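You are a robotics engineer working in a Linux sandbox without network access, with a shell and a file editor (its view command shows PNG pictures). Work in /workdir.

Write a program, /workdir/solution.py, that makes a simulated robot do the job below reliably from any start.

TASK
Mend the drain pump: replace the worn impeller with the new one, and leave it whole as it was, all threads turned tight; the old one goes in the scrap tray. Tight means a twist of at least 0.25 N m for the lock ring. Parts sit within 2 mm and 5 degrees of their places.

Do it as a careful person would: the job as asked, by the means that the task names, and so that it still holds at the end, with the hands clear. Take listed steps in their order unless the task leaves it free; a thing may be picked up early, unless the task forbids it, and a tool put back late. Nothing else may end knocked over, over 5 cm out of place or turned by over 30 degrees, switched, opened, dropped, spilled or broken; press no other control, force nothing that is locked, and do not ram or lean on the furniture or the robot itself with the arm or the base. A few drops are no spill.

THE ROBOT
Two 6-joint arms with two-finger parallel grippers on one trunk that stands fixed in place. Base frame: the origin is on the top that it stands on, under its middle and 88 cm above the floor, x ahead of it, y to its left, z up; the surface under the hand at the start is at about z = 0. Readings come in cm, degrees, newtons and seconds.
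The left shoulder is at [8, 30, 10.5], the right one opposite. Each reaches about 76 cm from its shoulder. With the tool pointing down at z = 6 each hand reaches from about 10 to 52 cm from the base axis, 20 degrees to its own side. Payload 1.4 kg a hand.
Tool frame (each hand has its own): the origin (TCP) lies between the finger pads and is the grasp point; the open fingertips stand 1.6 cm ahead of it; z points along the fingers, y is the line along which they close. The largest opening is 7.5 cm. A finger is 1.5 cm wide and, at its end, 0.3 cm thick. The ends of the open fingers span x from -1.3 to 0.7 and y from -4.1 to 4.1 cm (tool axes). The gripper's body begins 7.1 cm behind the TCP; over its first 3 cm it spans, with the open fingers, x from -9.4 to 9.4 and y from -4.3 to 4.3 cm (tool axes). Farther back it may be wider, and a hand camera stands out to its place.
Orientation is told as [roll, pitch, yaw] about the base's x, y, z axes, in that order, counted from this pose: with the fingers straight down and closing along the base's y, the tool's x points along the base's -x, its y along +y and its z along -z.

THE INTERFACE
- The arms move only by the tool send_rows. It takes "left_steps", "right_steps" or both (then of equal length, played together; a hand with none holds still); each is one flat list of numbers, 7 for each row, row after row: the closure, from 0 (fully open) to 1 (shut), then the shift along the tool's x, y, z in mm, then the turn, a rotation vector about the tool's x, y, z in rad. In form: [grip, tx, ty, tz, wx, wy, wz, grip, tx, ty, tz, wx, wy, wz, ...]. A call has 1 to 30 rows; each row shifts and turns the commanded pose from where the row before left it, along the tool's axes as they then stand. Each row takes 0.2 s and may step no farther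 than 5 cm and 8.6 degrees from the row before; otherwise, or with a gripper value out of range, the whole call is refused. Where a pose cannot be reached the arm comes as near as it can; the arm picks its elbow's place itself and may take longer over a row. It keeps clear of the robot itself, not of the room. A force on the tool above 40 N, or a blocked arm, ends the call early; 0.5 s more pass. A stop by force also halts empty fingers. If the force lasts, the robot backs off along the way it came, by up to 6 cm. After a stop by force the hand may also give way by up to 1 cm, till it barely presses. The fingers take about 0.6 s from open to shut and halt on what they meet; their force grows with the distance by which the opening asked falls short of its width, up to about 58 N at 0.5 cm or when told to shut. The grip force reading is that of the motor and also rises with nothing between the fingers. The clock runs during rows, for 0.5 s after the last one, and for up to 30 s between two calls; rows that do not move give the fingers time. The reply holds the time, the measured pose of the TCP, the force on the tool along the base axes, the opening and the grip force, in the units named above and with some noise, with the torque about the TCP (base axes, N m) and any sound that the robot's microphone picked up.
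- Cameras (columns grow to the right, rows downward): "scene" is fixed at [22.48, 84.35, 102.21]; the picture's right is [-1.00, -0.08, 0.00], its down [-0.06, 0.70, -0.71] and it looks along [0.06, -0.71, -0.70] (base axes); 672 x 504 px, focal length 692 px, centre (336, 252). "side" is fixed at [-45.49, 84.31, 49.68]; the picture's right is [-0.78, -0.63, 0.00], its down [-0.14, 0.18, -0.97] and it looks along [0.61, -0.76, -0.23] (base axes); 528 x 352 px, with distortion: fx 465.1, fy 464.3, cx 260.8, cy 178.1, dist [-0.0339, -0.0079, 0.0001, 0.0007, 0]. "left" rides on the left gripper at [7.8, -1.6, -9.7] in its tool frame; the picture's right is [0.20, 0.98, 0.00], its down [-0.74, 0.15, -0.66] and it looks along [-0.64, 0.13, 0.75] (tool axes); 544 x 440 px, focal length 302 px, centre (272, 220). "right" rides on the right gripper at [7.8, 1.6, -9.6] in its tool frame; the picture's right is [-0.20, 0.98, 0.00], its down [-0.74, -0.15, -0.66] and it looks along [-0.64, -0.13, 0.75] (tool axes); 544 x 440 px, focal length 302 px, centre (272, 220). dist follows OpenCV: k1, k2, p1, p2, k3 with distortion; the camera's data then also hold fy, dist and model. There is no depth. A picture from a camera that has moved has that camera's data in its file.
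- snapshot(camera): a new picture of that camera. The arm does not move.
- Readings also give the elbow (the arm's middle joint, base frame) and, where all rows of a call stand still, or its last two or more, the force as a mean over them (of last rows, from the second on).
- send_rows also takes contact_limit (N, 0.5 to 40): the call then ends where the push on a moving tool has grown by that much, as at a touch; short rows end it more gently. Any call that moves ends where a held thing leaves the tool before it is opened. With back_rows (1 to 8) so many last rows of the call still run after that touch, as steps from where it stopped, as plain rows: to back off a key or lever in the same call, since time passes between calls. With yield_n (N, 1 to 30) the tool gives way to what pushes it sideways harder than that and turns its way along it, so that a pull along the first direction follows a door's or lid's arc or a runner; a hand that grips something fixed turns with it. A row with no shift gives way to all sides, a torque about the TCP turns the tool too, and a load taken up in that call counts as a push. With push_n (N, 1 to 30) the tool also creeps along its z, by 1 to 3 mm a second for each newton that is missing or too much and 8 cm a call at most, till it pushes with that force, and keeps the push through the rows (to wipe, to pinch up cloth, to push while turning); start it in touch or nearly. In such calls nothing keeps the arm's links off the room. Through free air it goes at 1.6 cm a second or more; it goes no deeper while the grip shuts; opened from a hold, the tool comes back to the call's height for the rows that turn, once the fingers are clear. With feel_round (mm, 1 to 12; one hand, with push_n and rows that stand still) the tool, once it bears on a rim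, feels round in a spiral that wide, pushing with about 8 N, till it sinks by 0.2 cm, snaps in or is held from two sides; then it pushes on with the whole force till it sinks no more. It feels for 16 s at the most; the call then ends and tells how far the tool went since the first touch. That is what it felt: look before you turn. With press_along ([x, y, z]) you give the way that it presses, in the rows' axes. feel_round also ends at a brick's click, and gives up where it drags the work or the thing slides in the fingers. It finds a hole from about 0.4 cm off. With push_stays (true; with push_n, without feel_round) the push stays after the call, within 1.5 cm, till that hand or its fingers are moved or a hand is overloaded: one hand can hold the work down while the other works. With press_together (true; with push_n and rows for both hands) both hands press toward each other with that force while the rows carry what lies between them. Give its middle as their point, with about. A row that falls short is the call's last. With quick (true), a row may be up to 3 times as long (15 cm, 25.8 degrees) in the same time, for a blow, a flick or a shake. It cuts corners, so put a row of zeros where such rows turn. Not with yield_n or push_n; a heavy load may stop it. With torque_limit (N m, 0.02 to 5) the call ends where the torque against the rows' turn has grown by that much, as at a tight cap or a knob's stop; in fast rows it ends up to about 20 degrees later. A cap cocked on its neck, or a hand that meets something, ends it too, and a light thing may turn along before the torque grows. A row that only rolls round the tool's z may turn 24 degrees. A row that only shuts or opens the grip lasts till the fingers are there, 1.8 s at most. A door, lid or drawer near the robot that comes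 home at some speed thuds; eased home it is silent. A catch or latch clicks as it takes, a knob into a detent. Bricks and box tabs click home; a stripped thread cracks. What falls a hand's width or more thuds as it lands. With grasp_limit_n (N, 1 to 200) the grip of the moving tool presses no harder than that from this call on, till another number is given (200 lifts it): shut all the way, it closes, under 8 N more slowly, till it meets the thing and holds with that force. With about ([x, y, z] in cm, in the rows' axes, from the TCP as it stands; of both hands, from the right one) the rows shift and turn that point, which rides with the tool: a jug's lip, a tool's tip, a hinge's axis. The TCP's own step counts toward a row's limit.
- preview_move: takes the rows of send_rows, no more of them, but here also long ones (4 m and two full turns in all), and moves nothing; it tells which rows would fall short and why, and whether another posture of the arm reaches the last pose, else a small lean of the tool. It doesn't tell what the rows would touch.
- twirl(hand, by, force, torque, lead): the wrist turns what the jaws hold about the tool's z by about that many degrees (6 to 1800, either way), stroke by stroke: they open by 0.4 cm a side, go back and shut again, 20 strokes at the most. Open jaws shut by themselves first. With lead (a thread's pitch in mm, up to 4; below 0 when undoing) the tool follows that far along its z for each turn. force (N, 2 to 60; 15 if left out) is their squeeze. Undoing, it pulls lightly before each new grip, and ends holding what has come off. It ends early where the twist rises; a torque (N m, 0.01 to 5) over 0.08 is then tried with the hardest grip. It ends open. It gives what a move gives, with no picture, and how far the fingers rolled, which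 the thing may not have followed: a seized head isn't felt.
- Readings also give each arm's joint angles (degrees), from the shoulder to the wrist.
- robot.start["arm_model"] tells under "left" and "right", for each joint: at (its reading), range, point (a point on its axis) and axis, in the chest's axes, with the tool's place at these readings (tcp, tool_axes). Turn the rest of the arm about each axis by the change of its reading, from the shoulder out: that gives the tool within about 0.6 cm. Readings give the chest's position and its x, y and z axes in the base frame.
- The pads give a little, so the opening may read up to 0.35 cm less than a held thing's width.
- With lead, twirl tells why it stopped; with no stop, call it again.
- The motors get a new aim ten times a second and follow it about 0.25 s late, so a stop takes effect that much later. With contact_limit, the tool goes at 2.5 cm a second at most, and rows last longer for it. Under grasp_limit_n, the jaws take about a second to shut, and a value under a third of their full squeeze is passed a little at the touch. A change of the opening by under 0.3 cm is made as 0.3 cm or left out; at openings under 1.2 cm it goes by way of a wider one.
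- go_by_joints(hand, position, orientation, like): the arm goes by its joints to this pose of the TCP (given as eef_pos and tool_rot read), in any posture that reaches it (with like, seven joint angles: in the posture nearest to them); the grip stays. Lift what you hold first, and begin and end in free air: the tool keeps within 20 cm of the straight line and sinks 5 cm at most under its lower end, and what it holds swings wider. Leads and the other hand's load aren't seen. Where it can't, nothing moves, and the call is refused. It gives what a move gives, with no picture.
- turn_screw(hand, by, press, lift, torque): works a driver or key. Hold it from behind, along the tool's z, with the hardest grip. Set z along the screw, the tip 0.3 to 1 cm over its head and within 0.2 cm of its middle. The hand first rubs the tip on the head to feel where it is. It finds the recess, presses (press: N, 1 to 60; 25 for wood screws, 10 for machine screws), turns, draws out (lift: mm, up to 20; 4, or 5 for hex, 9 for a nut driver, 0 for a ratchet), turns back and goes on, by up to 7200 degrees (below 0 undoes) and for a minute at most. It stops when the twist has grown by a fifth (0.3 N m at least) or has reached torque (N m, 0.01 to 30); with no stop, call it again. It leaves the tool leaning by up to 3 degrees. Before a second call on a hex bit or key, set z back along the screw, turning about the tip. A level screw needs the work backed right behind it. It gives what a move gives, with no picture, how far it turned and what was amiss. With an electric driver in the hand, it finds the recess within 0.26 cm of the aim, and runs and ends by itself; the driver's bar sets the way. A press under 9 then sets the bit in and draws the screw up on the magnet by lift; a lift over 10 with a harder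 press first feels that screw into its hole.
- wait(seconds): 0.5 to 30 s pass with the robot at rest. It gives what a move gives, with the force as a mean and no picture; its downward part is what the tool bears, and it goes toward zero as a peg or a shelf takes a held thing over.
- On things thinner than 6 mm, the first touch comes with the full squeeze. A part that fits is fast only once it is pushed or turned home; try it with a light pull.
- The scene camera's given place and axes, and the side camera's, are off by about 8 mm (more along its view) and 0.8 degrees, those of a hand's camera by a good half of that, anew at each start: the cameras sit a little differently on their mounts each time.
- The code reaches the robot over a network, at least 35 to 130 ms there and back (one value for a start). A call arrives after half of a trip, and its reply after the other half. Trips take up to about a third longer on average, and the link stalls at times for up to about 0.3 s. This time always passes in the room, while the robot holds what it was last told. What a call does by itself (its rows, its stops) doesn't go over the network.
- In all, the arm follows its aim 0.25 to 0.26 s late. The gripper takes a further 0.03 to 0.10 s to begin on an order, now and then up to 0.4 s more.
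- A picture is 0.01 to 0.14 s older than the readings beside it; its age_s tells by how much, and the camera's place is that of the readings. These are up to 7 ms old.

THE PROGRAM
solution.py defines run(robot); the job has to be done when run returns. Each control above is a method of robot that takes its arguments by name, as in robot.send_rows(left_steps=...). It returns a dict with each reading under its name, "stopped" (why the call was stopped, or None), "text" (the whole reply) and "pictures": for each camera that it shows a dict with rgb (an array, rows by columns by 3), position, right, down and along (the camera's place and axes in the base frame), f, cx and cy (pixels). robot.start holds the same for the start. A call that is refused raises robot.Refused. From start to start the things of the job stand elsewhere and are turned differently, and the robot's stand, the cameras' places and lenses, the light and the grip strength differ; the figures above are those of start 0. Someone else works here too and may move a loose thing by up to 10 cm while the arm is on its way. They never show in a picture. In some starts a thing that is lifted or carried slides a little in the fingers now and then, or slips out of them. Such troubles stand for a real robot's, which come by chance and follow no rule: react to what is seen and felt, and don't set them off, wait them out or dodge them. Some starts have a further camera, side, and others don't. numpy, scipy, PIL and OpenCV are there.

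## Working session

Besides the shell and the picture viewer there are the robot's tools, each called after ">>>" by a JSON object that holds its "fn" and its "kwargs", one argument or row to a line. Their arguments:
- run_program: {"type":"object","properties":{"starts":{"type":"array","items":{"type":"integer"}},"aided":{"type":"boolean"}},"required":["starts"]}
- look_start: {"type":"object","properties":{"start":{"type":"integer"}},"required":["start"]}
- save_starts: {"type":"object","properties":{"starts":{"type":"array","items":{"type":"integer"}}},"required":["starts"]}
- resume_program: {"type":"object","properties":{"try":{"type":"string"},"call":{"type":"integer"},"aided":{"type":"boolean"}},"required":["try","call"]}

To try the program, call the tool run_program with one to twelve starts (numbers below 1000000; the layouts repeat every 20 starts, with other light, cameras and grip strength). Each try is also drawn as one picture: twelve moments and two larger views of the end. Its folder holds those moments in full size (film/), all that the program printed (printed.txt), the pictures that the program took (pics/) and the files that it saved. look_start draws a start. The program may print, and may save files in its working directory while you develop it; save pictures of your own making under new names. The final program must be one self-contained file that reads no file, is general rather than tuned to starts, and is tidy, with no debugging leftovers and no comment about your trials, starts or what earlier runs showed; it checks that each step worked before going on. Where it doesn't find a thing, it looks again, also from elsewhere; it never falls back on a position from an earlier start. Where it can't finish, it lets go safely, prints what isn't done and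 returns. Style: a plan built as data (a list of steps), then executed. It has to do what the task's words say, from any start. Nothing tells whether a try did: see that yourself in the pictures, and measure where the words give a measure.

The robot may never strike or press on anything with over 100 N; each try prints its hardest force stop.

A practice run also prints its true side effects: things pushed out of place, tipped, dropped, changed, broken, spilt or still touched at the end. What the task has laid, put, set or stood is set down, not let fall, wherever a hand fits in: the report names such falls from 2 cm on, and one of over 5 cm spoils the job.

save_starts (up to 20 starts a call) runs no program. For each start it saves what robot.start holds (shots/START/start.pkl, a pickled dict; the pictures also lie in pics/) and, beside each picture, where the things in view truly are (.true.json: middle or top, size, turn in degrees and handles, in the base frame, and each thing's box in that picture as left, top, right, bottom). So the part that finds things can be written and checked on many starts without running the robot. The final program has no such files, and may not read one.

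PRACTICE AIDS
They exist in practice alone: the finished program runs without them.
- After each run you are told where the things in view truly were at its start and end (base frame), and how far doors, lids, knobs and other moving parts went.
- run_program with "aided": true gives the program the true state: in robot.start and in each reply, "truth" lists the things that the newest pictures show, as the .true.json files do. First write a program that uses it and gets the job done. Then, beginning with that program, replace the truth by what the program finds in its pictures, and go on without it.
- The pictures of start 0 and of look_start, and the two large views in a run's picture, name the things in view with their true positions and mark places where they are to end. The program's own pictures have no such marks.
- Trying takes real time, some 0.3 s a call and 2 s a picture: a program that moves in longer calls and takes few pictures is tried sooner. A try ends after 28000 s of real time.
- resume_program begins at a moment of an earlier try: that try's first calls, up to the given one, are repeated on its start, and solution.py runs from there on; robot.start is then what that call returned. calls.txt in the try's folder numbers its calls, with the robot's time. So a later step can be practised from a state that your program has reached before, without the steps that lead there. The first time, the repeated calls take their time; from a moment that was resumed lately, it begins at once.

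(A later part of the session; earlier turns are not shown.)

```bash
cd /workdir && sed -n 1,520p core.py
```

```text
"""Mend the drain pump: open it, scrap the worn impeller, fit the new one and close it tight.

The hand cameras do the measuring. Outline models of the fingers, the pump and its parts are
fitted to their pictures: the fingers tell where a camera sits, the pump where a hand truly is.
Lengths are in cm and angles in degrees; a pose is a 4 x 4 matrix.
"""
import itertools
import math
from collections import namedtuple
from dataclasses import dataclass

import cv2
import numpy as np
from numpy.linalg import inv, norm
from scipy.spatial.transform import Rotation


class Trouble(Exception):
    """A step that could not be done."""


# ---------------------------------------------------------------- geometry

def pose(rotation=np.eye(3), position=(0, 0, 0)):
    matrix = np.eye(4)
    matrix[:3, :3], matrix[:3, 3] = rotation, position
    return matrix


def shift(x=0.0, y=0.0, z=0.0):
    return pose(position=(x, y, z))


def turn(x=0.0, y=0.0, z=0.0):
    return pose(cv2.Rodrigues(np.radians(np.array([x, y, z], float)))[0])


def turn_vector(matrix):
    return np.degrees(Rotation.from_matrix(matrix[:3, :3]).as_rotvec())


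def carry(matrix, points):
    return np.asarray(points) @ matrix[:3, :3].T + matrix[:3, 3]


def lifted(matrix, height):
    return shift(z=height) @ matrix


def standing(position, heading=0.0):
    return shift(*position) @ turn(z=heading)


def slant(matrix):
    """The angle between a pose's z axis and the vertical."""
    return math.degrees(math.acos(np.clip(matrix[2, 2], -1, 1)))


def between(start, goal, share):
    spin = turn_vector(inv(start) @ goal) * share
    return pose((start @ turn(*spin))[:3, :3], start[:3, 3] + share * (goal[:3, 3] - start[:3, 3]))


def steps_between(start, goal, length, angle):
    return max(1, math.ceil(max(norm(goal[:3, 3] - start[:3, 3]) / length,
                                norm(turn_vector(inv(start) @ goal)) / angle)))


def ramp(value, low, high):
    return np.clip((value - low) / (high - low), 0, 1)


def grid(*axes):
    return np.stack(np.meshgrid(*axes, indexing="ij"), -1).reshape(-1, len(axes))


DOWN = turn(y=180)


# ---------------------------------------------------------------- models

Piece = namedtuple("Piece", "points stuff measured", defaults=(True,))


@dataclass(eq=False)
class Part:
    """A part of the pump. Its frame has the origin in the middle of its foot and z up."""

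    name: str
    pieces: list
    radius: float
    height: float
    seat: float  # height of its foot in the whole pump
    entry: float  # height of its foot where, coming down, it first meets the pump
    pinch: float  # height above its foot at which the fingers take it
    width: float  # its width there
    opening: float  # how far the fingers open for it


def lathe(*profile):
    """Points on a solid of revolution, from (radius, height) pairs."""
    angle = np.radians(np.arange(0, 360, 7.5))
    return np.vstack([np.c_[r * np.cos(angle), r * np.sin(angle), np.full(len(angle), z)] for r, z in profile])


def slab(half_x, half_y, corner, *profile):
    """Points on a box with round corners, from (inset, height) pairs."""
    angle = np.radians(np.arange(7.5, 360, 15))
    across = np.c_[np.cos(angle), np.sin(angle)]
    middles = np.sign(across) * [half_x - corner, half_y - corner]
    return np.vstack([np.c_[middles + (corner - inset) * across, np.full(len(angle), z)] for inset, z in profile])


def spout(radius, start, end):
    return carry(shift(z=8.87) @ turn(x=90), lathe((radius, start), (radius, end)))


def placed(pieces, matrix, measured=True):
    return [Piece(carry(matrix, p.points), p.stuff, p.measured and measured) for p in pieces]


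def fingers(gap):
    """The fingers and the gripper's body in the tool frame."""
    sections = [(1.6, -0.6, 0.58, 0.61, 0.01, 0.01, 0.29),
                (-1.0, -2.81, 1.05, 0.6, 0.05, 0.11, 0.73),
                (-5.5, -5.5, 0.5, 0.63, 0.25, 0.36, 2.59)]
    pieces = []
    for side in (-1, 1):
        cuts = [np.array([[far, gap / 2 + far_y, z], [near, gap / 2 + near_y, z],
                          [back, gap / 2 + thick, z], [0.6 * far, gap / 2 + thick, z]]) * [1, side, 1]
                for z, far, near, back, far_y, near_y, thick in sections]
        pieces += [Piece(np.vstack(pair), "dark") for pair in zip(cuts, cuts[1:])]
    return pieces + [Piece(grid((-4, 1.2), (-7, 7), (-5, -8)), "dark", False)]


def impeller(name, stuff):
    pieces = [Piece(lathe((1.7, 0), (1.7, 0.25)), stuff),
              Piece(lathe((0.6, 0.25), (0.6, 2.4)), stuff),
              Piece(lathe((0.6, 2.4), (0.6, 3.35), (0.48, 3.5)), stuff)]
    return Part(name, pieces, radius=1.7, height=3.5, seat=8.5, entry=10.9, pinch=2.7, width=1.2, opening=2.3)


WORN = impeller("worn impeller", "brown")
NEW = impeller("new impeller", "white")
TRAP = Part("coin trap",
            [Piece(lathe((1.85, 0), (1.85, 0.6)), "blue", False),
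             Piece(lathe((2.36, 0.6), (2.36, 0.9)), "blue"),
             Piece(lathe((1.16, 0.9), (1.16, 2.45), (1.0, 2.6)), "blue")],
            radius=2.35, height=2.6, seat=10.3, entry=10.9, pinch=1.9, width=2.3, opening=4.2)
COVER = Part("inlet cover",
             [Piece(lathe((2.4, 0), (2.4, 0.3)), "white"),
              Piece(lathe((1.64, 0.3), (1.64, 3.3), (1.5, 3.6)), "white"),
              Piece(lathe((1.26, 3.6)), "bore")],
             radius=2.35, height=3.6, seat=11.2, entry=12.9, pinch=2.0, width=3.2, opening=5.0)
RING = Part("lock ring", [Piece(lathe((2.92, 0), (2.98, 2.0)), "yellow")],
            radius=2.95, height=2.0, seat=10.0, entry=14.8, pinch=1.2, width=5.85, opening=7.5)
PITCH, THREAD = 0.3, 0.6
TUBE_ABOVE_RING = [Piece(lathe((1.64, 1.4), (1.64, 3.3), (1.5, 3.6)), "white"), COVER.pieces[2]]

RIM = 10.9
BOARD_TOP, BOARD_X, BOARD_Y = 0.9, (-12.5, 14.5), (-30.0, 30.0)
PUMP = [Piece(slab(5.5, 7.0, 0.25, (0.15, 0.95), (0, 1.1), (0, 2.2), (0.15, 2.4)), "plate"),
        Piece(grid((-2, 2), (2.5, 5.7), (2.6, 6.2)), "coil", False),
        Piece(grid((-2.6, 2.6), (-3.1, 3.1), (2.1, 6.3)), "dark", False),
        Piece(spout(0.75, 2.0, 5.63), "dark"),
        Piece(spout(0.84, 4.94, 5.23), "dark"),
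        Piece(lathe((2.45, 7.9), (2.45, 10.85)), "dark")]
PUMP_BOXES = [((-6.4, -7.9, 0), (6.4, 7.9, 2.4)), ((-2.7, -3.2, 0), (2.7, 6.7, 6.4)),
              ((-0.9, -5.7, 8), (0.9, 0, 9.7)), ((-2.6, -2.6, 0), (2.6, 2.6, 14.8))]
TRAY = [Piece(slab(4.25, 5.5, 0.9, (0.2, 0), (0, 0.3), (0, 2.2)), "red")]
TRAY_FLOOR = 0.4


def likeness(colour, stuff):
    """How much colours look like a material, from 0 to 1."""
    red, green, blue = np.moveaxis(colour, -1, 0)
    light = np.maximum(np.maximum(red, green), blue) + 0.02
    warm = (red - blue) / light
    if stuff == "dark":
        return ramp(light, 0.48, 0.3) * ramp(abs(red - blue), 0.17, 0.1)
    if stuff == "bore":
        return ramp(light, 0.7, 0.3)
    if stuff == "plate":
        return ramp(warm, 0.06, -0.15) * ramp(light, 0.1, 0.2)
    if stuff == "yellow":
        return ramp((green - blue) / light, 0.2, 0.6) * ramp(green / light, 0.6, 0.72)
    if stuff == "white":
        return ramp(abs(warm - 0.03), 0.3, 0.03) * ramp(light, 0.2, 0.36)
    if stuff == "blue":
        return ramp(warm, -0.25, -0.45) * ramp((blue - green) / light, 0.1, 0.22) * ramp(light, 0.08, 0.16)
    if stuff == "red":
        return ramp((red - green) / light, 0.3, 0.55)
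    return (ramp(warm, 0.12, 0.28) * ramp((red - green) / light, 0.45, 0.3)
            * ramp(light, 0.1, 0.2) * ramp(light, 0.72, 0.5))


# ---------------------------------------------------------------- seeing

Fit = namedtuple("Fit", "pose support share")


class View:
    """One picture, with the means to find and fit outline models in it (all in the camera's frame)."""

    def __init__(self, picture):
        self.rgb = np.asarray(picture["rgb"], np.float32) / 255
        self.size = np.array(self.rgb.shape[1::-1])
        self.focal, self.centre = picture["f"], np.array([picture["cx"], picture["cy"]]) - 0.5
        axes = np.array([picture["right"], picture["down"], picture["along"]]).T
        self.camera = pose(Rotation.from_matrix(axes).as_matrix(), picture["position"])
        self.maps = {}

    def pixels(self, points):
        return self.centre + self.focal * points[..., :2] / np.maximum(points[..., 2:], 0.5)

    def paint(self, pieces):
        """Which piece shows at each pixel (later ones lie in front), and each piece's hull."""
        shown, hulls = np.full(self.rgb.shape[:2], -1, np.int16), []
        for number, piece in enumerate(pieces):
            pixels = np.clip(self.pixels(piece.points), -2000, 2000)
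            hull = cv2.convexHull(pixels.astype(np.float32), returnPoints=False)[:, 0]
            cv2.fillConvexPoly(shown, np.round(pixels[hull] * 16).astype(np.int32), number, shift=4)
            hulls.append(hull)
        return shown, hulls

    def outline(self, pieces):
        """Points along the visible outlines, their outward normals in the picture, and their materials."""
        shown, hulls = self.paint(pieces)
        stuffs = np.array([piece.stuff for piece in pieces] + [""])
        found = [(np.zeros((0, 3)), np.zeros((0, 2)), stuffs[:0])]
        for number, (piece, hull) in enumerate(zip(pieces, hulls)):
            if not piece.measured or piece.points[:, 2].min() < 1.0:
                continue
            first, second = piece.points[hull], piece.points[np.roll(hull, -1)]
            edge = self.pixels(second) - self.pixels(first)
            length = norm(edge, axis=1) + 1e-9
            run = np.r_[0, np.cumsum(length)]
            stations = np.arange(0, run[-1], 3.0)
            index = np.searchsorted(run, stations, "right") - 1
            points = first[index] + ((stations - run[index]) / length[index])[:, None] * (second - first)[index]
            normals = edge[index, ::-1] * [1, -1] / length[index, None]
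            pixels = self.pixels(points)
            keep = np.flatnonzero(((pixels > 5) & (pixels < self.size - 6)).all(1))
            inner, outer = (shown[tuple(np.round(pixels[keep] + d * normals[keep]).astype(int).T[::-1])]
                            for d in (-2, 3))
            keep = keep[(inner == number) & (outer < number) & (stuffs[outer] != piece.stuff)]
            found.append((points[keep], normals[keep], np.full(len(keep), piece.stuff)))
        return [np.concatenate(column) for column in zip(*found)]

    def edges(self, pixels, normals, stuffs, reach):
        """How far along each normal its material truly ends, and how clear that edge is."""
        offsets = np.arange(-reach - 4, reach + 4.01, 0.5)
        along = (pixels[:, None] + offsets[:, None] * normals[:, None]).astype(np.float32)
        sideways = (normals[:, None, ::-1] * [1, -1]).astype(np.float32)
        colours = sum(cv2.remap(self.rgb, along + d * sideways, None, cv2.INTER_LINEAR,
                                borderMode=cv2.BORDER_REPLICATE) for d in (-1, 0, 1)) / 3
        total = np.zeros(colours.shape[:2])
        for stuff in set(stuffs):
            total[stuffs == stuff] = np.cumsum(likeness(colours[stuffs == stuff], stuff), 1)
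        contrast = (2 * total[:, 7:-9] - total[:, 1:-15] - total[:, 13:-3]) / 6
        best, row = np.argmax(contrast - 0.3 * (offsets[8:-8] / reach) ** 2, 1), np.arange(len(pixels))
        near = colours[row[:, None], best[:, None] + np.arange(2, 15)]
        slope = np.einsum("nkc,nc->nk", near[:, :-2] - near[:, 2:], near[:, :3].mean(1) - near[:, -3:].mean(1))
        slope = np.maximum(slope - 0.4 * slope.max(1, keepdims=True), 0) + 1e-9
        fine = slope @ np.arange(-2.5, 2.6, 0.5) / slope.sum(1)
        return offsets[8:-8][best] + fine, ramp(contrast[row, best], 0.12, 0.35)

    def fit(self, pieces, guess, spread, pivot=0.0, behind=(), before=(), reach=10):
        """The pose near `guess` that lays the pieces' outlines on the picture's edges.

        `spread` is the guess's uncertainty along and about its own axes, at height `pivot`.
        """
        prior, change, current = np.asarray(spread, float) ** -2, np.zeros(6), guess
        for window in np.round(np.geomspace(reach, 2.5, 6) * 2) / 2:
            points, normals, stuffs = self.outline([*behind, *placed(pieces, current), *before])
            if len(points) < 8:
                return Fit(guess, 0, 0.0)
            misses, trust = self.edges(self.pixels(points), normals, stuffs, window)
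            slopes = self.focal / points[:, 2:] * np.c_[normals, -(normals * points[:, :2]).sum(1) / points[:, 2]]
            arms = points - carry(current, [0, 0, pivot])
            rates = np.c_[slopes @ guess[:3, :3], np.radians(np.cross(arms, slopes)) @ guess[:3, :3]]
            step = np.zeros(6)
            for scale in np.geomspace(window / 2, max(window / 6, 0.6), 5):
                weight = trust / (1 + ((misses - rates @ step) / scale) ** 2) ** 2 / 1.5
                step = np.linalg.solve(rates.T @ (weight[:, None] * rates) + np.diag(prior),
                                       rates.T @ (weight * misses) - prior * change)
            change += step
            current = guess @ shift(*change[:3] + [0, 0, pivot]) @ turn(*change[3:]) @ shift(z=-pivot)
        support = float(trust[abs(misses - rates @ step) < 1.2].sum())
        return Fit(current, support, support / len(points))

    def scan(self, pieces, guess, offsets, before=()):
        """The best of the poses `guess` moved by `offsets`, by the contrast across the outline, with its score."""
        points, normals, stuffs = self.outline(placed(pieces, guess))
        if len(points) < 15:
            return guess, 0.0
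        hidden, score = self.paint(before)[0] >= 0, np.zeros(len(offsets))
        for stuff in set(stuffs):
            if stuff not in self.maps:
                self.maps[stuff] = cv2.GaussianBlur(likeness(self.rgb, stuff), (0, 0), 1.5)
            image = np.where(hidden, np.float32("nan"), self.maps[stuff])
            pixels = self.pixels(points[stuffs == stuff] + offsets[:, None])
            inner, outer = (cv2.remap(image, (pixels + d * normals[stuffs == stuff]).astype(np.float32), None,
                                      cv2.INTER_NEAREST, borderValue=math.nan) for d in (-3, 4))
            score += np.nansum(inner - outer, 1)
        best = np.argmax(score)
        return shift(*offsets[best]) @ guess, score[best] / max(len(points), 40)

    def search(self, pieces, frame, guesses, spread, span=2.5, pivot=0.0, behind=(), before=(), tries=3):
        """Fits, best first, from the likeliest places within `span` of the guesses, which are given in `frame`."""
        offsets = grid(*[np.linspace(-span, span, 19)] * 2) @ frame[:3, :2].T
        scans = sorted((self.scan(pieces, frame @ guess, offsets, before) for guess in guesses), key=lambda s: -s[1])
        fits = [self.fit(pieces, start, spread, pivot, behind, before, reach=12) for start, _ in scans[:tries]]
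        return sorted(fits, key=lambda fit: -fit.support * fit.share)


# ---------------------------------------------------------------- moving

JOINTS = [0, 1, 3, 4, 5, 6]
GIVE = np.array([0.41, 0.41, 0.41, 3.3, 3.3, 3.3])  # degrees by which a joint yields, per N and cm of lever per degree
FULL_GAP = 7.5


class Linkage:
    """An arm's kinematics."""

    def __init__(self, start, side):
        model, chest = start["arm_model"][side], np.array(start["chest position"])
        self.home = np.array(model["at"], float)[JOINTS]
        self.low, self.high = np.array(model["range"], float)[JOINTS].T
        self.low[1], self.high[2] = -34.0, 145.5  # folded further, the arm would meet itself
        self.points, axes = np.array(model["point"])[JOINTS] + chest, np.array(model["axis"])[JOINTS]
        self.axes = axes / norm(axes, axis=1, keepdims=True)
        self.tool = pose(Rotation.from_matrix(np.array(model["tool_axes"]).T).as_matrix(), model["tcp"] + chest)

    def chain(self, angles):
        """The tool's pose, and its rates of shift and turn for each joint."""
        frame, axes, points = np.eye(4), [], []
        for axis, point, angle in zip(self.axes, self.points, angles - self.home):
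            axes.append(frame[:3, :3] @ axis)
            points.append(carry(frame, point))
            rotation = turn(*axis * angle)[:3, :3]
            frame = frame @ pose(rotation, point - rotation @ point)
        frame = frame @ self.tool
        return frame, np.c_[np.radians(np.cross(axes, frame[:3, 3] - points)), axes].T

    def solve(self, goal, angles):
        """Joint angles for a pose, or None."""
        for _ in range(30):
            frame, rates = self.chain(angles)
            miss = np.r_[goal[:3, 3] - frame[:3, 3], turn_vector(goal @ inv(frame))]
            if abs(miss).max() < 1e-3:
                return angles
            step = np.linalg.solve(rates.T @ rates + 1e-6 * np.eye(6), rates.T @ miss)
            angles = angles + step * min(1, 20 / abs(step).max())
        return None


class Friction:
    """How far the joints trail their aims: for each an offset and a dead band, learnt by a Kalman filter."""

    def __init__(self):
        self.state = np.c_[np.zeros(6), [0.3, 1.05, 0.95, 0.85, 0.6, 0.7]]
        self.doubt = np.tile(np.diag([0.0, 0.2 ** 2]), (6, 1, 1))
        self.restart()

    def restart(self):
        self.state[:, 0] = [0.0, -0.15, 0.0, -0.15, 0.0, 0.0]
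        self.doubt = self.doubt * np.diag([0, 1]) + np.diag([0.4 ** 2, 0])

    def lag(self, way):
        return self.state[:, 0] + way * self.state[:, 1]

    def learn(self, way, lag, moved):
        self.doubt = self.doubt + np.diag([0.04 ** 2, 0.015 ** 2])
        terms = np.c_[np.ones(6), way]
        shared = np.einsum("jab,jb->ja", self.doubt, terms)
        gain = shared * (moved / ((shared * terms).sum(1) + 0.22 ** 2))[:, None]
        self.state += gain * np.clip(lag - self.lag(way), -0.8, 0.8)[:, None]
        self.doubt -= gain[:, :, None] * shared[:, None, :]


class Arm:
    """An arm that moves to true poses, allowing for its joints' friction and its readings' errors."""

    def __init__(self, robot, side):
        self.robot, self.side, self.links = robot, side, Linkage(robot.start, side)
        self.bias, self.offset, self.angles = np.zeros(6), np.zeros(3), self.links.home
        self.opening, self.squeeze, self.calibrated, self.friction = FULL_GAP, 20, False, Friction()
        self.command = self.take(robot.start)
        self.mount = inv(View(robot.start["pictures"][side]).camera) @ self.command
        self.base = self.links.points[0, :2]
        self.inward = 1 if side == "right" else -1
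        self.held = self.grasp = None
        self.resting = True

    def take(self, reply):
        """Notes a reply's readings and returns the pose as read."""
        rotation = Rotation.from_euler("xyz", reply[self.side + "_tool_rot"], degrees=True).as_matrix()
        read = pose(rotation, reply[self.side + "_eef_pos"]) @ DOWN
        self.angles = self.links.solve(read, self.angles)
        self.gap, self.force = reply[self.side + "_finger_gap"], np.array(reply[self.side + "_ft_force"])
        self.torque, self.text = np.array(reply[self.side + "_torque"]), reply.get("text", "")
        return read

    @property
    def tool(self):
        return shift(*self.offset) @ self.links.chain(self.angles + self.bias)[0]

    @property
    def eye(self):
        """The world as the hand's camera has it."""
        return self.mount @ inv(self.tool)

    @property
    def load(self):
        return self.tool @ self.grasp

    def correct(self, true):
        """Takes on a measured tool pose as errors of the wrist's joints and a shift."""
        for _ in range(3):
            frame, rates = self.links.chain(self.angles + self.bias)
            self.bias[3:] += np.linalg.solve(rates[3:, 3:], turn_vector(true @ inv(frame)))
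        self.offset += true[:3, 3] - self.tool[:3, 3]

    def heading(self, position):
        x, y = position[:2] - self.base
        return math.degrees(math.atan2(y, x))

    def angles_for(self, goal, near):
        angles = self.links.solve(shift(*-self.offset) @ goal, near + self.bias)
        return None if angles is None else angles - self.bias

    def reaches(self, *goals, margin=3.0):
        solutions = [self.angles_for(goal, self.links.home) for goal in goals]
        return all(angles is not None and np.all((angles > self.links.low + margin)
                                                 & (angles < self.links.high - margin)) for angles in solutions)

    def aloft(self, tool, height):
        """The pose raised to a height, leaning back as little as the arm needs to get there."""
        raised = lifted(tool, max(0.0, height - tool[2, 3]))
        frame = standing(raised[:3, 3], self.heading(raised[:3, 3]))
        for lean in np.arange(0, 45, 2.5):
            leaning = frame @ turn(y=-lean) @ inv(frame) @ raised
            if self.reaches(leaning, margin=1.0):
                return leaning
        return raised

    def lookout(self, heading, tilt, reach=22.0):
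        """A pose above the table, `heading` round from straight ahead toward the robot's middle."""
        return standing((*self.base, 16 + 0.25 * tilt), self.inward * heading) @ shift(reach) @ turn(y=-tilt) @ DOWN

    def send(self, rows, **options):
        """Plays rows and tells whether they were stopped."""
        closure = float(np.clip(1 - self.opening / FULL_GAP, 0, 1))
        for first in range(0, len(rows), 30):
            steps = [float(value) for row in rows[first:first + 30] for value in (closure, *row)]
            reply = self.robot.send_rows(**{self.side + "_steps": steps}, grasp_limit_n=self.squeeze, **options)
            read, stopped = self.take(reply), reply["stopped"] or "out of reach" in reply["text"]
            if stopped:
                self.command = read
                self.friction.restart()
            if self.held and ("left the tool" in self.text or self.gap < self.held.width - 0.6):
                part, self.held = self.held, None
                raise Trouble(f"the {part.name} slipped from the fingers")
            if stopped:
                return True
        return False

    def row_to(self, goal):
        """The row that takes the commanded pose to `goal`. The robot leaves out minute steps, so these wait."""
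        change = inv(self.command) @ goal
        move, spin = np.round(10 * change[:3, 3], 1), np.round(np.radians(turn_vector(change)), 3)
        move *= abs(move) > 0.25
        self.command = self.command @ shift(*move / 10) @ turn(*np.degrees(spin))
        return np.r_[move, spin]

    def follow(self, path, rest=2, touching=False, **options):
        """Moves through joint angles, leading each joint by its dead band, which moves in free air refine."""
        rows, lead, first, last = [], np.zeros(6), self.angles, self.angles
        for angles in path:
            lead, last = np.clip(lead + (angles - last) / 0.12, -1, 1), angles
            aim = np.clip(angles + self.friction.lag(lead), self.links.low, self.links.high)
            start, goal = self.command, self.links.chain(aim)[0]
            count = steps_between(start, goal, 4.5, 8.0)
            for step in range(count):
                rows.append(self.row_to(between(start, goal, (step + 1) / count)))
        stopped = self.send(rows + [np.zeros(6)] * rest, **options)
        if rest and not touching and not stopped:
            moved = (abs(self.angles - first) > 0.2) & (abs(lead) == 1)
            self.friction.learn(lead, self.links.solve(self.command, aim) - self.angles, moved)
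        return stopped

    def go(self, *goals, pace=2.5, spin=5.0, **options):
        """Moves the tool along straight lines through the poses."""
        if not self.reaches(goals[-1], margin=-1.5):
            raise Trouble(f"a pose is out of the {self.side} arm's reach")
        path, here = [self.angles], self.tool
        for goal in goals:
            count = steps_between(here, goal, pace, spin)
            for share in np.arange(1, count + 1) / count:
                if goal is goals[-1]:
                    share = (share + math.sin(share * math.pi / 2)) / 2
                path.append(self.angles_for(between(here, goal, share), path[-1]))
                if path[-1] is None:
                    raise Trouble(f"the {self.side} arm cannot reach a pose on its way")
            here = goal
        return self.follow(path[1:], **options)

    def bring(self, *places, **options):
        """Moves the held part through the poses."""
        return self.go(*[place @ inv(self.grasp) for place in places], **options)

    def bear_down(self, angles, force):
        """Pushes straight down, aiming each joint as far beyond `angles` as the force will bend it back."""
        give = -self.links.chain(angles + self.bias)[1][2] * force * GIVE
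        return self.follow([angles + give], rest=3, touching=True)

    def relax(self):
        """Stops pressing: aims at where the arm is."""
```

```bash
cd /workdir && sed -n 520,1075p core.py
```

```text
        """Stops pressing: aims at where the arm is."""
        self.follow([self.angles], rest=0)

    def grip(self, opening, squeeze=None):
        self.opening, self.squeeze = opening, squeeze or self.squeeze
        self.send([np.zeros(6)] * 3)

    def look(self):
        return View(self.robot.snapshot(camera=self.side)["pictures"][self.side])

    def blinkers(self, load=True):
        """What the gripper and its load hide from the camera."""
        held = placed(self.held.pieces, self.grasp) if self.held and load else []
        return placed(held + fingers(self.gap), self.mount, measured=False)

    def calibrate(self, view):
        """Finds from the open fingers how the camera sits on the hand."""
        offsets = grid(*[np.linspace(-1.4, 1.4, 29)] * 2, [0])
        start, _ = view.scan(fingers(self.gap), self.mount, offsets)
        fit = view.fit(fingers(self.gap), start, [0.3, 0.3, 0.4, 0.25, 0.25, 0.25], pivot=1.0, reach=12)
        fit = view.fit(fingers(self.gap), fit.pose, [0.3, 0.3, 0.4, 0.1, 0.1, 0.1], pivot=1.0, reach=5)
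        self.calibrated = fit.share > 0.5
        if self.calibrated:
            self.mount = fit.pose


# ---------------------------------------------------------------- the job

TRIES = 3
PINCH_DEPTH = 0.9
FIRM_TWIST = 0.85  # N m as read; the joints' friction and the ring's rubbing on the cover take a part of it
RESTS = {"right": -20.0, "left": 35.0}  # how far to the left of the pump an idle hand waits
STROKE = (35.0, 145.0)  # headings of the hand, from the pump's x axis, between which the fingers miss the spout
STROKE_RISE = PITCH * (STROKE[1] - STROKE[0]) / 360


def holding(part, tilt):
    """The tool's pose in the frame of a part that it holds, leaning back by `tilt`."""
    return shift(z=part.pinch) @ turn(y=-tilt) @ DOWN @ shift(z=-PINCH_DEPTH)


def hand_points(gap, swing):
    """Points on the fingers, gripper, camera and wrist motor in the tool frame, with the hand rolled by `swing`."""
    def box(low, high):
        return grid(*[np.linspace(a, b, 7) for a, b in zip(low, high)])

    share = np.linspace(0, 1, 4)[:, None, None]
    points = [(p.points[:4] + share * (p.points[4:] - p.points[:4])).reshape(-1, 3) for p in fingers(gap)[:4]]
    side = max(4.5, gap / 2 + 2.7)
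    motor = carry(shift(-4.4) @ turn(z=swing), box((-11.1, -3.5, -21), (3.4, 3.5, -13)))
    return np.vstack([*points, box((-9.4, -side, -10), (0.8, side, -5.5)), box((7, -3, -12), (10.5, 3, -8.5)), motor])


class Job:
    """What is known of the scene, and the steps of the work. Each step can be taken up again where it failed."""

    def __init__(self, robot):
        self.right, self.left = Arm(robot, "right"), Arm(robot, "left")
        self.pump = self.tray = self.tight_height = None
        self.stack = {part: part.seat for part in (WORN, TRAP, COVER, RING)}  # what is on the pump, and how high
        self.places = {}  # what stands about, and where

    # ---- keeping clear

    def other(self, arm):
        return self.left if arm is self.right else self.right

    def room(self, arm, points, but):
        """The least distance from the points to the other arm, the things about and the bounds of the board."""
        boxes = [(self.pump, low, high) for low, high in PUMP_BOXES]
        boxes += [(shift(*each.base), (-5.5, -5.5, 0), (5.5, 5.5, 25)) for each in (self.right, self.left)]
        boxes.append((self.pump @ shift(y=RESTS[self.other(arm).side]), (-40, -8, 12), (20, 8, 60)))
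        if self.tray is not None and but is not WORN:
            boxes.append((self.tray, (-4.25, -5.5, 0), (4.25, 5.5, 2.2)))
        boxes += [(place, (-p.radius, -p.radius, 0), (p.radius, p.radius, p.height))
                  for p, place in self.places.items() if p is not but]
        x, y, z = carry(inv(self.pump), points).T
        distances = [(BOARD_X[1] + 2.5 + 0.45 * z - x).min(), (BOARD_Y[1] + 2 - abs(y)).min()]
        for frame, low, high in boxes:
            local = carry(inv(frame), points)
            distances.append(norm(local - np.clip(local, low, high), axis=1).min())
        return min(distances)

    def travel(self, arm, goal):
        """Goes up, across and down to a pose, high enough for the hand and its load to pass over the pump."""
        arm.resting = True
        if not self.other(arm).resting:
            self.withdraw(self.other(arm))
        arm.resting = False
        top = max([RIM] + [height + part.height for part, height in self.stack.items()])
        height = top + 1.5 + (arm.grasp[2, 3] + 0.3 if arm.held else 1.8)
        if arm.go(arm.aloft(arm.tool, height), arm.aloft(goal, height), goal, rest=3):
            raise Trouble(f"the {arm.side} arm was stopped on its way")

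    def withdraw(self, arm):
        aside = arm.inward * (self.pump[1, 3] + RESTS[arm.side] - arm.base[1])
        self.travel(arm, arm.lookout(np.clip(math.degrees(aside / 20), 0, 25), 15, reach=20))
        arm.resting = True

    def best_place(self, arm, part, positions, least):
        """Of the positions for a part, the one that suits the hand best, turned as the hand should come to it."""
        hold, rim = self.hold(arm, part), lathe((part.radius, 0.5))
        hands, rated = {swing: carry(hold, hand_points(part.opening, swing)) for swing in (0, -30, 30, -60, 60)}, []
        for position in positions:
            free = min(self.room(arm, position + rim, but=part), 2.5)
            for swing, hand in hands.items() if free > least else ():
                place = standing(position, arm.heading(position) + swing)
                room = min(free, self.room(arm, carry(place, hand), but=part))
                if room > least:
                    way = norm(position - self.pump[:3, 3]) + norm(position[:2] - arm.base)
                    rated.append((room - way / 25 - abs(swing) / 100, place))
        for _, place in sorted(rated, key=lambda pair: -pair[0]):
            if arm.reaches(place @ hold):
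                return place
        return None

    def parking_spot(self, arm, part):
        spots = grid(np.arange(BOARD_X[0] + 3.5, BOARD_X[1] - 3), np.arange(-24, 25), [BOARD_TOP])
        place = self.best_place(arm, part, carry(self.pump, spots), least=0.8)
        if place is None:
            raise Trouble(f"there is no room for the {part.name}")
        return place

    def over_pump(self, arm, height):
        return standing((*self.pump[:2, 3], height), arm.heading(self.pump[:3, 3]))

    def hold(self, arm, part):
        """How the hand takes a part: leaning back no more than it must to lift the part over the pump."""
        for tilt in np.arange(10.0, 46.0, 2.5):
            if arm.reaches(self.over_pump(arm, part.entry + 2.2) @ holding(part, tilt)):
                return holding(part, tilt)
        raise Trouble(f"the {arm.side} hand does not reach over the pump")

    # ---- looking

    def pump_pieces(self):
        if not self.stack:
            return PUMP
        part, height = list(self.stack.items())[-1]
        pieces = PUMP + placed(part.pieces, shift(z=height), measured=part in (TRAP, COVER) or height == RING.seat)
        return pieces + placed(TUBE_ABOVE_RING, shift(z=COVER.seat)) if part is RING else pieces

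    def survey(self, arm, *lookout):
        """A picture of the table from one of the hand's lookouts."""
        arm.opening = 0.0 if arm.held else FULL_GAP
        self.travel(arm, arm.lookout(*lookout))
        view = arm.look()
        if not arm.calibrated:
            arm.calibrate(view)
        return view

    def sight_pump(self, arm, view=None):
        """Measures from the pump's outline where the hand truly is."""
        view, pieces, before = view or arm.look(), self.pump_pieces(), arm.blinkers()
        fit = Fit(None, 0, 0)
        if arm.bias.any():
            fit = view.fit(pieces, arm.eye @ self.pump, [0.4, 0.4, 0.4, 0.7, 0.7, 0.7], pivot=11, before=before)
        if fit.share < 0.65:
            near = [self.pump @ shift(x, y) for x, y in grid((-5, 0, 5), (-5, 0, 5))]
            fit = max(fit, *view.search(pieces, arm.eye, near, [1, 1, 1.5, 3, 3, 3], pivot=11, before=before),
                      key=lambda f: f.support)
        if fit.share < 0.4 or fit.support < 50:
            raise Trouble("the pump is not where it was")
        arm.correct(self.pump @ inv(fit.pose) @ arm.mount)
        return view

    def sight_load(self, arm, view):
        """Measures how the held part sits between the fingers."""
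        part, before = arm.held, arm.blinkers(load=False)
        fit = view.fit(part.pieces, arm.mount @ arm.grasp, [0.2, 0.03, 0.2, 0.7, 1.5, 0.01], part.pinch, before=before)
        if fit.share < 0.55:
            slid = [arm.grasp @ shift(x, 0, z + part.pinch) @ turn(y=lean) @ shift(z=-part.pinch)
                    for x, z, lean in grid((-0.4, 0, 0.4), (-0.6, 0, 0.4), (-20, -10, 0, 10, 20))]
            fit = max(fit, *view.search(part.pieces, arm.mount, slid, [0.3, 0.03, 0.3, 0.7, 6, 0.01], span=0.05,
                                        pivot=part.pinch, before=before, tries=5), key=lambda f: f.support * f.share)
        if fit.share > 0.45:
            arm.grasp = inv(arm.mount) @ fit.pose
        return fit

    def sight_seated(self, arm, part, view):
        """The pose of a part that is on the pump, or None."""
        pieces, before = part.pieces, arm.blinkers()
        if part in (WORN, NEW):
            pieces = placed(pieces[:2], np.eye(4), measured=False) + pieces[2:]
        if part is RING:
            before = placed(TUBE_ABOVE_RING, arm.eye @ lifted(self.pump, COVER.seat), measured=False) + before
        fits = [view.fit(pieces, arm.eye @ lifted(self.pump, height), [0.07, 0.07, 0.5, 2, 2, 0.01],
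                         pivot=part.height / 2, before=before)
                for height in np.arange(part.seat, part.seat + 2.2, 0.5)]
        fit = max(fits, key=lambda f: f.support)
        return inv(arm.eye) @ fit.pose if fit.share > 0.4 else None

    def sight_loose(self, arm, part, view, guesses):
        """The pose of a part that stands near one of the guesses, or None."""
        fit = view.search(part.pieces, arm.eye, guesses, [1, 1, 0.4, 1.5, 1.5, 0.01], pivot=part.pinch,
                          before=arm.blinkers())[0]
        place = inv(arm.eye) @ fit.pose
        return place if fit.share > 0.5 and fit.support > 14 and abs(place[2, 3] - guesses[0][2, 3]) < 2 else None

    def sight_tray(self, arm, view, spots):
        """Tells whether the tray stands near one of the spots, and notes where."""
        guesses = [spot @ turn(z=yaw) for spot in spots for yaw in (-60, -30, 0, 30, 60, 90)]
        fit = view.search(TRAY, arm.eye, guesses, [2, 2, 0.3, 0.7, 0.7, 15], before=arm.blinkers())[0]
        if fit.share < 0.55 or fit.support < 50:
            return False
        self.tray = inv(arm.eye) @ fit.pose
        return True

    def board_grid(self):
        spots = grid(np.arange(BOARD_X[0] + 1, BOARD_X[1] + 2, 5), np.arange(BOARD_Y[0], BOARD_Y[1] + 1, 5))
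        return [self.pump @ shift(x, y, BOARD_TOP) for x, y in spots]

    def find_pump(self):
        arm = self.right
        top = placed(RING.pieces, shift(z=RING.seat)) + placed(TUBE_ABOVE_RING, shift(z=COVER.seat))
        spots = [shift(x, y) for x, y in grid(np.arange(17, 48, 5), np.arange(-30, 16, 5))]
        for heading in (48, 25, 65):
            view = self.survey(arm, heading, 22)
            fit = view.search(top, arm.eye, spots, [2, 2, 1, 3, 3, 0.01], pivot=12, before=arm.blinkers())[0]
            x, y, _ = carry(inv(arm.eye) @ fit.pose, [0, 0, 12])
            turns = [standing((x, y, 0), yaw) for yaw in range(0, 360, 10)]
            fit = view.search(self.pump_pieces(), arm.eye, turns, [1.5, 1.5, 1.5, 4, 4, 6], span=1.5, pivot=8,
                              before=arm.blinkers(), tries=5)[0]
            if arm.calibrated and fit.share > 0.55 and fit.support > 120:
                seen = inv(arm.eye) @ fit.pose
                x, y, _ = carry(seen, [0, 0, 12])
                self.pump = standing((x, y, 0), math.degrees(math.atan2(seen[1, 0], seen[0, 0])))
                arm.correct(self.pump @ inv(fit.pose) @ arm.mount)
                return
        raise Trouble("the pump was not found")

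    def aim_left_hand(self):
        """Lets the left hand, too, measure itself against the pump."""
        arm = self.left
        for aside in (0, -12, 12):
            view = self.survey(arm, aside - arm.heading(self.pump[:3, 3]), 25, norm(self.pump[:2, 3] - arm.base) - 11)
            if arm.calibrated:
                self.sight_pump(arm, view)
                return
        raise Trouble("the left camera does not show the fingers")

    def find_tray(self):
        arm = self.right
        for heading in (15, 35, 55):
            if self.sight_tray(arm, self.survey(arm, heading, 15), self.board_grid()):
                return
        raise Trouble("the scrap tray was not found")

    def arms_for(self, part):
        return (self.left, self.right) if part is NEW else (self.right, self.left)

    def find(self, part):
        """Looks for a part that should stand about, from one lookout after another."""
        for arm in self.arms_for(part):
            for heading, tilt in ((35, 15), (60, 15), (15, 15), (30, 0), (65, 0)):
                place = self.sight_loose(arm, part, self.survey(arm, heading, tilt), self.board_grid())
                if place is not None:
                    self.places[part] = place
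                    return
        raise Trouble(f"the {part.name} was not found")

    # ---- handling

    def close_on(self, arm, part, hold, locate):
        """Brings the open fingers round a part, looking again at each stage, and takes it."""
        for above in (1.9, 0.6, 0.0, 0.0, 0.0, None):
            place = locate()
            miss = (inv(place @ hold) @ arm.tool)[:3, 3]
            if np.all(abs(miss) < [0.17, 0.12, 0.17]) or above is None:
                break
            arm.go(lifted(place @ hold, above), pace=1.0)
        if norm(miss) > 0.5:
            raise Trouble(f"the hand does not get to the {part.name}")
        arm.relax()
        arm.grip(0.0, squeeze=30)
        if abs(arm.gap - part.width) > 0.4:
            arm.grip(part.opening)
            raise Trouble(f"the fingers missed the {part.name}")
        self.stack.pop(part, None)
        self.places.pop(part, None)
        arm.held, arm.grasp = part, inv(arm.tool) @ place

    def let_go(self, arm, rise):
        part, arm.held = arm.held, None
        arm.relax()
        arm.grip(part.opening)
        arm.go(arm.aloft(arm.tool, arm.tool[2, 3] + rise), pace=1.5)

    def lift_off(self, arm, part):
        """Takes the topmost part from the pump and holds it above it."""
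        place, hold = self.over_pump(arm, self.stack[part]), self.hold(arm, part)
        arm.opening = part.opening
        self.travel(arm, lifted(place @ hold, part.entry + 2.0 - place[2, 3]))

        def locate():
            self.sight_pump(arm)
            return place

        self.close_on(arm, part, hold, locate)
        arm.bring(self.over_pump(arm, part.entry + 1.5), pace=0.6)
        self.sight_load(arm, arm.look())

    def pick_up(self, part):
        """Takes a part from where it stands with a hand that has room there, and returns that arm."""
        if part not in self.places:
            self.find(part)
        for arm in self.arms_for(part):
            place = self.best_place(arm, part, [self.places[part][:3, 3]], least=0.0)
            if place is not None:
                break
        else:
            raise Trouble(f"no hand gets at the {part.name}")
        hold = self.hold(arm, part)

        def locate():
            seen = self.sight_loose(arm, part, arm.look(), [self.places.pop(part)])
            if seen is None:
                raise Trouble(f"the {part.name} is not where it was")
            self.places[part] = pose(place[:3, :3], seen[:3, 3])
            return self.places[part]

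        arm.opening = max(part.opening, 4.0)
        self.travel(arm, lifted(place @ hold, 5.0))
        self.close_on(arm, part, hold, locate)
        arm.bring(lifted(arm.load, 1.0), pace=0.5, rest=0)
        return arm

    def take(self, part):
        """Gets a part into a hand, from wherever it is, and returns that arm."""
        if part in self.stack:
            self.lift_off(self.right, part)
        for arm in (self.right, self.left):
            if arm.held is part:
                return arm
        return self.pick_up(part)

    def carry_over(self, arm, place):
        """Carries the held part to above a place, looks what is there now and tells whether the tray is."""
        self.travel(arm, lifted(place, 4.5) @ inv(arm.grasp))
        view, spots = arm.look(), [standing((*place[:2, 3] + step, BOARD_TOP)) for step in grid(*[(-5, 0, 5)] * 2)]
        self.sight_load(arm, view)
        for part in self.places:
            seen = self.sight_loose(arm, part, view, spots)
            self.places[part] = self.places[part] if seen is None else seen
        return self.sight_tray(arm, view, spots)

    def set_down(self, arm, place):
        """Feels the held part down onto a place below it and sees that it stands."""
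        part = arm.held
        arm.bring(lifted(place, 3.0), lifted(place, 0.4), pace=0.8)
        for _ in range(5):
            height = arm.load[2, 3]
            arm.bring(lifted(place, height - place[2, 3] - 0.5), pace=0.25, touching=True)
            if height - arm.load[2, 3] < 0.15:
                break
        if abs(arm.load[2, 3] - place[2, 3]) > 0.9:
            raise Trouble(f"the {part.name} does not come down to its place")
        place = pose(place[:3, :3], arm.load[:3, 3])
        self.let_go(arm, 3.5)
        seen = self.sight_loose(arm, part, arm.look(), [place])
        if seen is None:
            raise Trouble(f"the {part.name} does not stand where it was put")
        self.places[part] = seen

    def press_home(self, arm):
        """Pushes the held impeller down its shaft, harder and harder, till it snaps on."""
        arm.grip(0.0, squeeze=200)
        angles = arm.angles
        for force in (7, 12, 16, 20, 24, 28, 32):
            arm.bear_down(angles, force)
            snapped = "snap" in arm.text
            if snapped:
                break
        arm.bear_down(angles, 2)
        return snapped

    def lower_onto_pump(self, arm):
        """Centres the held part over the pump by sight, lowers it to its seat and lets go."""
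        part = arm.held
        seat = part.seat + THREAD * (part is RING)
        self.travel(arm, self.over_pump(arm, part.entry + 2.0) @ inv(arm.grasp))
        self.sight_load(arm, self.sight_pump(arm))
        for above in (1.3, 0.8, 0.5, 0.4, 0.35, 0.3, 0.25):
            arm.bring(self.over_pump(arm, part.entry + above), rest=3)
            self.sight_load(arm, self.sight_pump(arm))
            if above < 0.8 and norm(arm.load[:2, 3] - self.pump[:2, 3]) < 0.08:
                break
        arm.bring(self.over_pump(arm, seat - 0.15), pace=0.25, rest=3, touching=True)
        snapped = "snap" in arm.text
        self.sight_pump(arm)
        if arm.load[2, 3] > seat + 0.5 or part is NEW and not (snapped or self.press_home(arm)):
            arm.bring(self.over_pump(arm, part.entry + 1.5), pace=0.6)
            raise Trouble(f"the {part.name} does not go home")
        self.let_go(arm, part.entry + 2.0 - seat)
        self.stack[part] = seat
        seen = self.sight_seated(arm, part, self.sight_pump(arm))
        if seen is None or abs(seen[2, 3] - seat) > 0.3 or slant(seen) > 4:
            raise Trouble(f"the {part.name} does not sit right")

    # ---- the lock ring

    def ring_pose(self, heading):
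        return self.pump @ shift(z=self.stack[RING]) @ turn(z=heading) @ holding(RING, 0.0)

    def swing(self, end, **options):
        """Turns the right hand round the pump's axis."""
        x, y, _ = (inv(self.pump) @ self.right.tool @ DOWN)[:3, 0]
        start = math.degrees(math.atan2(y, x))
        headings = np.linspace(start, end, math.ceil(abs(end - start) / 5) + 1)[1:]
        return self.right.go(*map(self.ring_pose, headings), spin=6.0, **options)

    def round_ring(self):
        """Brings the open fingers down round the ring."""
        arm = self.right
        arm.opening = FULL_GAP
        self.travel(arm, self.over_pump(arm, RING.entry + 2.0) @ self.hold(arm, RING))
        for above, tilt in ((2.5, 8.0), (0.0, 0.0)):
            self.sight_pump(arm)
            arm.go(self.over_pump(arm, self.stack[RING] + above) @ holding(RING, tilt), pace=1.2)
        self.sight_pump(arm)

    def ring_height(self):
        seen = self.sight_seated(self.right, RING, self.sight_pump(self.right))
        if seen is None:
            raise Trouble("the lock ring is not on the pump")
        return seen[2, 3]

    def grip_ring(self, heading, squeeze=45):
        arm = self.right
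        arm.go(self.ring_pose(heading))
        arm.relax()
        arm.grip(0.0, squeeze)
        if abs(arm.gap - RING.width) > 0.4:
            arm.grip(FULL_GAP)
            raise Trouble("the fingers missed the lock ring")

    def open_round_ring(self):
        self.right.relax()
        self.right.grip(FULL_GAP)

    def wind_tight(self):
        """Turns the seated ring on in small steps and tells whether the twist has got well above what is asked."""
        arm, start = self.right, 115.0
        self.swing(start)
        self.sight_pump(arm)
        self.grip_ring(start, squeeze=200)
        for heading in np.arange(start - 4, start - 55, -2.5):
            arm.go(self.ring_pose(heading), rest=4, touching=True)
            if arm.torque[2] > FIRM_TWIST:
                break
        twist = arm.torque[2]
        self.open_round_ring()
        return twist > FIRM_TWIST

    # ---- the steps

    def undo_ring(self):
        start, end = STROKE
        self.round_ring()
        for _ in range(12):
            self.swing(start)
            height = self.ring_height()
            self.tight_height = self.tight_height or height
            if height - self.tight_height > THREAD - 0.17 and self.stack[RING] == RING.seat + THREAD:
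                return
            self.grip_ring(start)
            self.swing(end, touching=True)
            self.open_round_ring()
            self.stack[RING] = min(self.stack[RING] + STROKE_RISE, RING.seat + THREAD)
        raise Trouble("the lock ring does not come loose")

    def tighten_ring(self):
        end, start = STROKE
        self.round_ring()
        for _ in range(12):
            self.swing(start)
            self.ring_height()
            self.grip_ring(start)
            seated = self.swing(end, touching=True, torque_limit=0.25)
            self.open_round_ring()
            self.stack[RING] = max(self.stack[RING] - STROKE_RISE, RING.seat)
            if seated and self.wind_tight():
                if abs(self.ring_height() - self.tight_height) > 0.15:
                    raise Trouble("the lock ring binds before it is down")
                return
        raise Trouble("the lock ring does not get tight")

    def set_aside(self, part):
        if part not in self.stack and self.right.held is not part:
            return self.find(part)
        place, arm = self.parking_spot(self.right, part), self.take(part)
        self.carry_over(arm, place)
        if self.best_place(arm, part, [place[:3, 3]], least=0.0) is None:
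            raise Trouble(f"something stands where the {part.name} was to go")
        self.set_down(arm, place)

    def scrap(self, part):
        def floor():
            position = carry(self.tray, [0, 0, TRAY_FLOOR])
            return standing(position, arm.heading(position))

        self.find_tray()
        arm = self.take(part)
        if not self.carry_over(arm, floor()):
            raise Trouble("the scrap tray is not where it was")
        self.set_down(arm, floor())

    def put_on(self, part):
        self.lower_onto_pump(self.take(part))

    def clear_hands(self):
        for arm in (self.right, self.left):
            if not arm.resting:
                self.withdraw(arm)

    def attempt(self, step, *arguments):
        """Does a step, taking it up again a few times if it runs into trouble."""
        for left in reversed(range(TRIES)):
            try:
                return step(self, *arguments)
            except Trouble as trouble:
                print(f"  {trouble}")
                if not left:
                    raise


PLAN = [
    ("find the pump", Job.find_pump),
    ("find the scrap tray", Job.find_tray),
    ("measure the left hand against the pump", Job.aim_left_hand),
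    ("find the new impeller", Job.find, NEW),
    ("undo the lock ring", Job.undo_ring),
    ("set the lock ring aside", Job.set_aside, RING),
    ("set the inlet cover aside", Job.set_aside, COVER),
    ("set the coin trap aside", Job.set_aside, TRAP),
    ("put the worn impeller in the scrap tray", Job.scrap, WORN),
    ("fit the new impeller", Job.put_on, NEW),
    ("fit the coin trap", Job.put_on, TRAP),
    ("fit the inlet cover", Job.put_on, COVER),
    ("put the lock ring on", Job.put_on, RING),
    ("turn the lock ring tight", Job.tighten_ring),
    ("clear the hands", Job.clear_hands),
]


def run(robot):
    job = Job(robot)
    for number, (name, step, *arguments) in enumerate(PLAN):
        print(name)
        try:
            job.attempt(step, *arguments)
        except (Trouble, robot.Refused):
            job.give_up()
            print("Not done: " + "; ".join(entry[0] for entry in PLAN[number:]))
            return
    print("The pump is mended.")
```

```bash
cd /workdir && cat dev.py lg.sh solution.py; ls runs/029_start20 | head -50
```

```text
import sys,json,pickle,time,os,traceback,importlib.util,numpy as np,cv2
sys.path.insert(0,'/workdir')
import core as c
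np.set_printoptions(precision=2,suppress=True,linewidth=250)
CFG=json.load(open('/workdir/devcfg.json'))
OUT=open('log.txt','w')
def log(*a): print(*a,file=OUT,flush=True)
SHORT={'lock ring':'R','inlet cover':'C','coin trap':'T','worn impeller':'W','new impeller':'N','drain pump':'P','scrap tray':'S'}
STD=('time_s','left_','right_','chest','right joints','left joints')
class Proxy:
    def __init__(s,r): s.r=r;s.start=r.start;s.Refused=r.Refused;s.n=CFG.get('call',0);s.prev={};s.job=None;s.snaps=[]
    def __getattr__(s,name):
        def f(**kw):
            r=getattr(s.r,name)(**kw);s.n+=1
            T={SHORT[t['name']]:(tuple(t['centre']),t['yaw'],t['tilt']) for t in r.get('truth',[]) if t['name'] in SHORT}
            ch=' '.join(f"{k}{list(v[0])}y{v[1]:.0f}t{v[2]}" for k,v in T.items() if s.prev.get(k)!=v);s.prev.update(T)
            if name=='preview_move':
                log(f"#{s.n} preview {r['text'][:200]}");return r
            if name=='snapshot':
                log(f"#{s.n} snap {kw['camera']} {ch}");return r
            h='left' if 'left_steps' in kw else 'right';st=kw.get(h+'_steps',[0])
            ex=[l for l in r['text'].split('\n') if l and not l.startswith(STD)] if r['stopped'] or 'reach' in r['text'] or 'sound' in r['text'] or 'hear' in r['text'] else ''
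            if ex: ex=' | '.join(ex).replace('the commanded pose is now the measured one','RESET').replace('(right hand)','').replace('(left hand)','')
            fr=[f.name for f in traceback.extract_stack() if f.filename.endswith('core.py')]
            log(f"#{s.n} t{r['time_s']:.0f} {h[0]} {'/'.join(fr[-5:-2]) if fr[-2:]!=['grip','send'] else 'grip'} n{len(st)//7} p{r[h+'_eef_pos']} F{r[h+'_ft_force']} T{r[h+'_torque']} g{r[h+'_finger_gap']}/{r[h+'_gripper_force']} {ch} {ex or ''}")
            return r
        return f
NF=[0]
ofit=c.View.fit
def fit(self,pieces,guess,spread,pivot=0.0,behind=(),before=(),reach=10,**kw):
    f=ofit(self,pieces,guess,spread,pivot,behind,before,reach,**kw)
    self.__dict__.setdefault('fits',[]).append((pieces,guess,spread,pivot,behind,before,reach,f));return f
c.View.fit=fit
VIEWS=[]
olook=c.Arm.look
def look(self,*a,**k):
    v=olook(self,*a,**k);VIEWS.append((self.robot.n,v,self.mount.copy(),self.tool,self.gap,self.side,dict(self.robot.prev)));flush(2);return v
c.Arm.look=look
def flush(keep=0):
    os.makedirs('fits',exist_ok=True)
    while len(VIEWS)>keep:
        n,v,mount,tool,gap,side,truth=VIEWS.pop(0)
        pickle.dump(dict(n=n,fits=v.__dict__.get('fits',[]),mount=mount,tool=tool,gap=gap,side=side,truth=truth,rgb=(v.rgb*255+.5).astype(np.uint8),focal=v.focal,centre=v.centre,camera=v.camera),open(f'fits/{n:03d}.pkl','wb'))
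def P(T): return 'None' if T is None else f"{T[:3,3]} ax{np.degrees(T[:2,2]).round(1)}"
def wrap(name,fn):
    if not hasattr(c.Job,name): return
    o=getattr(c.Job,name)
    def w(self,*a,**k):
        r=o(self,*a,**k)
        try: log('      ',name,fn(self,r,*a))
        except Exception as e: log('      ',name,'logerr',e)
        return r
    setattr(c.Job,name,w)
def lastfit(v,n=1):
    f=max((x[-1] for x in v.fits[-n:]),key=lambda f:f.support*f.share);return f"sup{f.support:.0f} sh{f.share:.2f}"
rel=lambda j,T: None if T is None else c.shift(-j.pump[0,3],-j.pump[1,3])@T
wrap('sight_pump',lambda j,r,arm,*a: f"{lastfit(r)} off{arm.offset} bias{arm.bias[3:]} tcp{rel(j,arm.tool)[:3,3]}")
wrap('sight_load',lambda j,r,arm,*a: f"sup{r.support:.0f} sh{r.share:.2f} grasp{arm.grasp[:3,3]} pitch{np.degrees(np.arcsin(arm.grasp[0,2])):.1f} at{P(rel(j,arm.load))}")
wrap('sight_seated',lambda j,r,*a: P(rel(j,r)))
wrap('sight_loose',lambda j,r,arm,part,v,*a: f"{part.name} {P(r)} {lastfit(v,3)}")
wrap('sight_tray',lambda j,r,arm,v,*a: f'{r} {P(j.tray)} {lastfit(v,3)}')
wrap('least_tilt',lambda j,r,*a: r) if 0 else None
PARTS={p.name:p for p in(c.WORN,c.NEW,c.TRAP,c.COVER,c.RING)}
class Pk(pickle.Pickler):
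    def persistent_id(s,o): return o.name if isinstance(o,c.Part) else 'robot' if isinstance(o,Proxy) else None
def run(robot):
    px=Proxy(robot);first=0;c.print=lambda *a:(print(px.n,*a),log('!!',*a))
    if CFG.get('ckpt'):
        class Un(pickle.Unpickler):
            def persistent_load(s,k): return px if k=='robot' else PARTS[k]
        first,job=Un(open('/workdir/runs/'+CFG['ckpt'],'rb')).load()
    else: job=c.Job(px)
    t0=time.time();plan=c.PLAN
    try:
        if CFG.get('script'):
            exec(open('/workdir/'+CFG['script']).read(),dict(globals(),job=job,px=px));plan=[]
        for k,(name,step,*args) in list(enumerate(plan))[first:CFG.get('stop',99)]:
            Pk(open(f'ck{k:02d}_{px.n}.pkl','wb')).dump((k,job));log('==',k,name,f'{time.time()-t0:.0f}s',job.right.friction.state.T.ravel())
            (job.attempt(getattr(c.Job,step.__name__),*args) if hasattr(job,'attempt') else step(job,*args))
        print('done',px.n,f'{time.time()-t0:.0f}s')
    except Exception as e:
        log(traceback.format_exc());print('FAILED',px.n,repr(e))
    flush()
#!/bin/bash
# lg.sh run from to : compact log between call numbers
awk -v a=$2 -v b=$3 '/^#/{n=substr($1,2)+0} n>=a&&n<=b' runs/$1/log.txt | grep -v 'snap [a-z]* $' | sed -E 's/ off\[[^]]*\] bias\[[^]]*\]//; s/, / /g; s/ +/ /g; s/\[ /[/g; s/ \]/]/g' | cut -c1-${4:-230}
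import sys;sys.path.insert(0,'/workdir')
for m in('dev','core'): sys.modules.pop(m,None)
from dev import run
calls.txt
ck00_0.pkl
ck01_2.pkl
ck02_4.pkl
ck03_7.pkl
ck04_9.pkl
ck05_74.pkl
ck06_97.pkl
ck07_118.pkl
ck08_141.pkl
ck09_167.pkl
film
film.png
fits
log.txt
pics
printed.txt
solution.py
```

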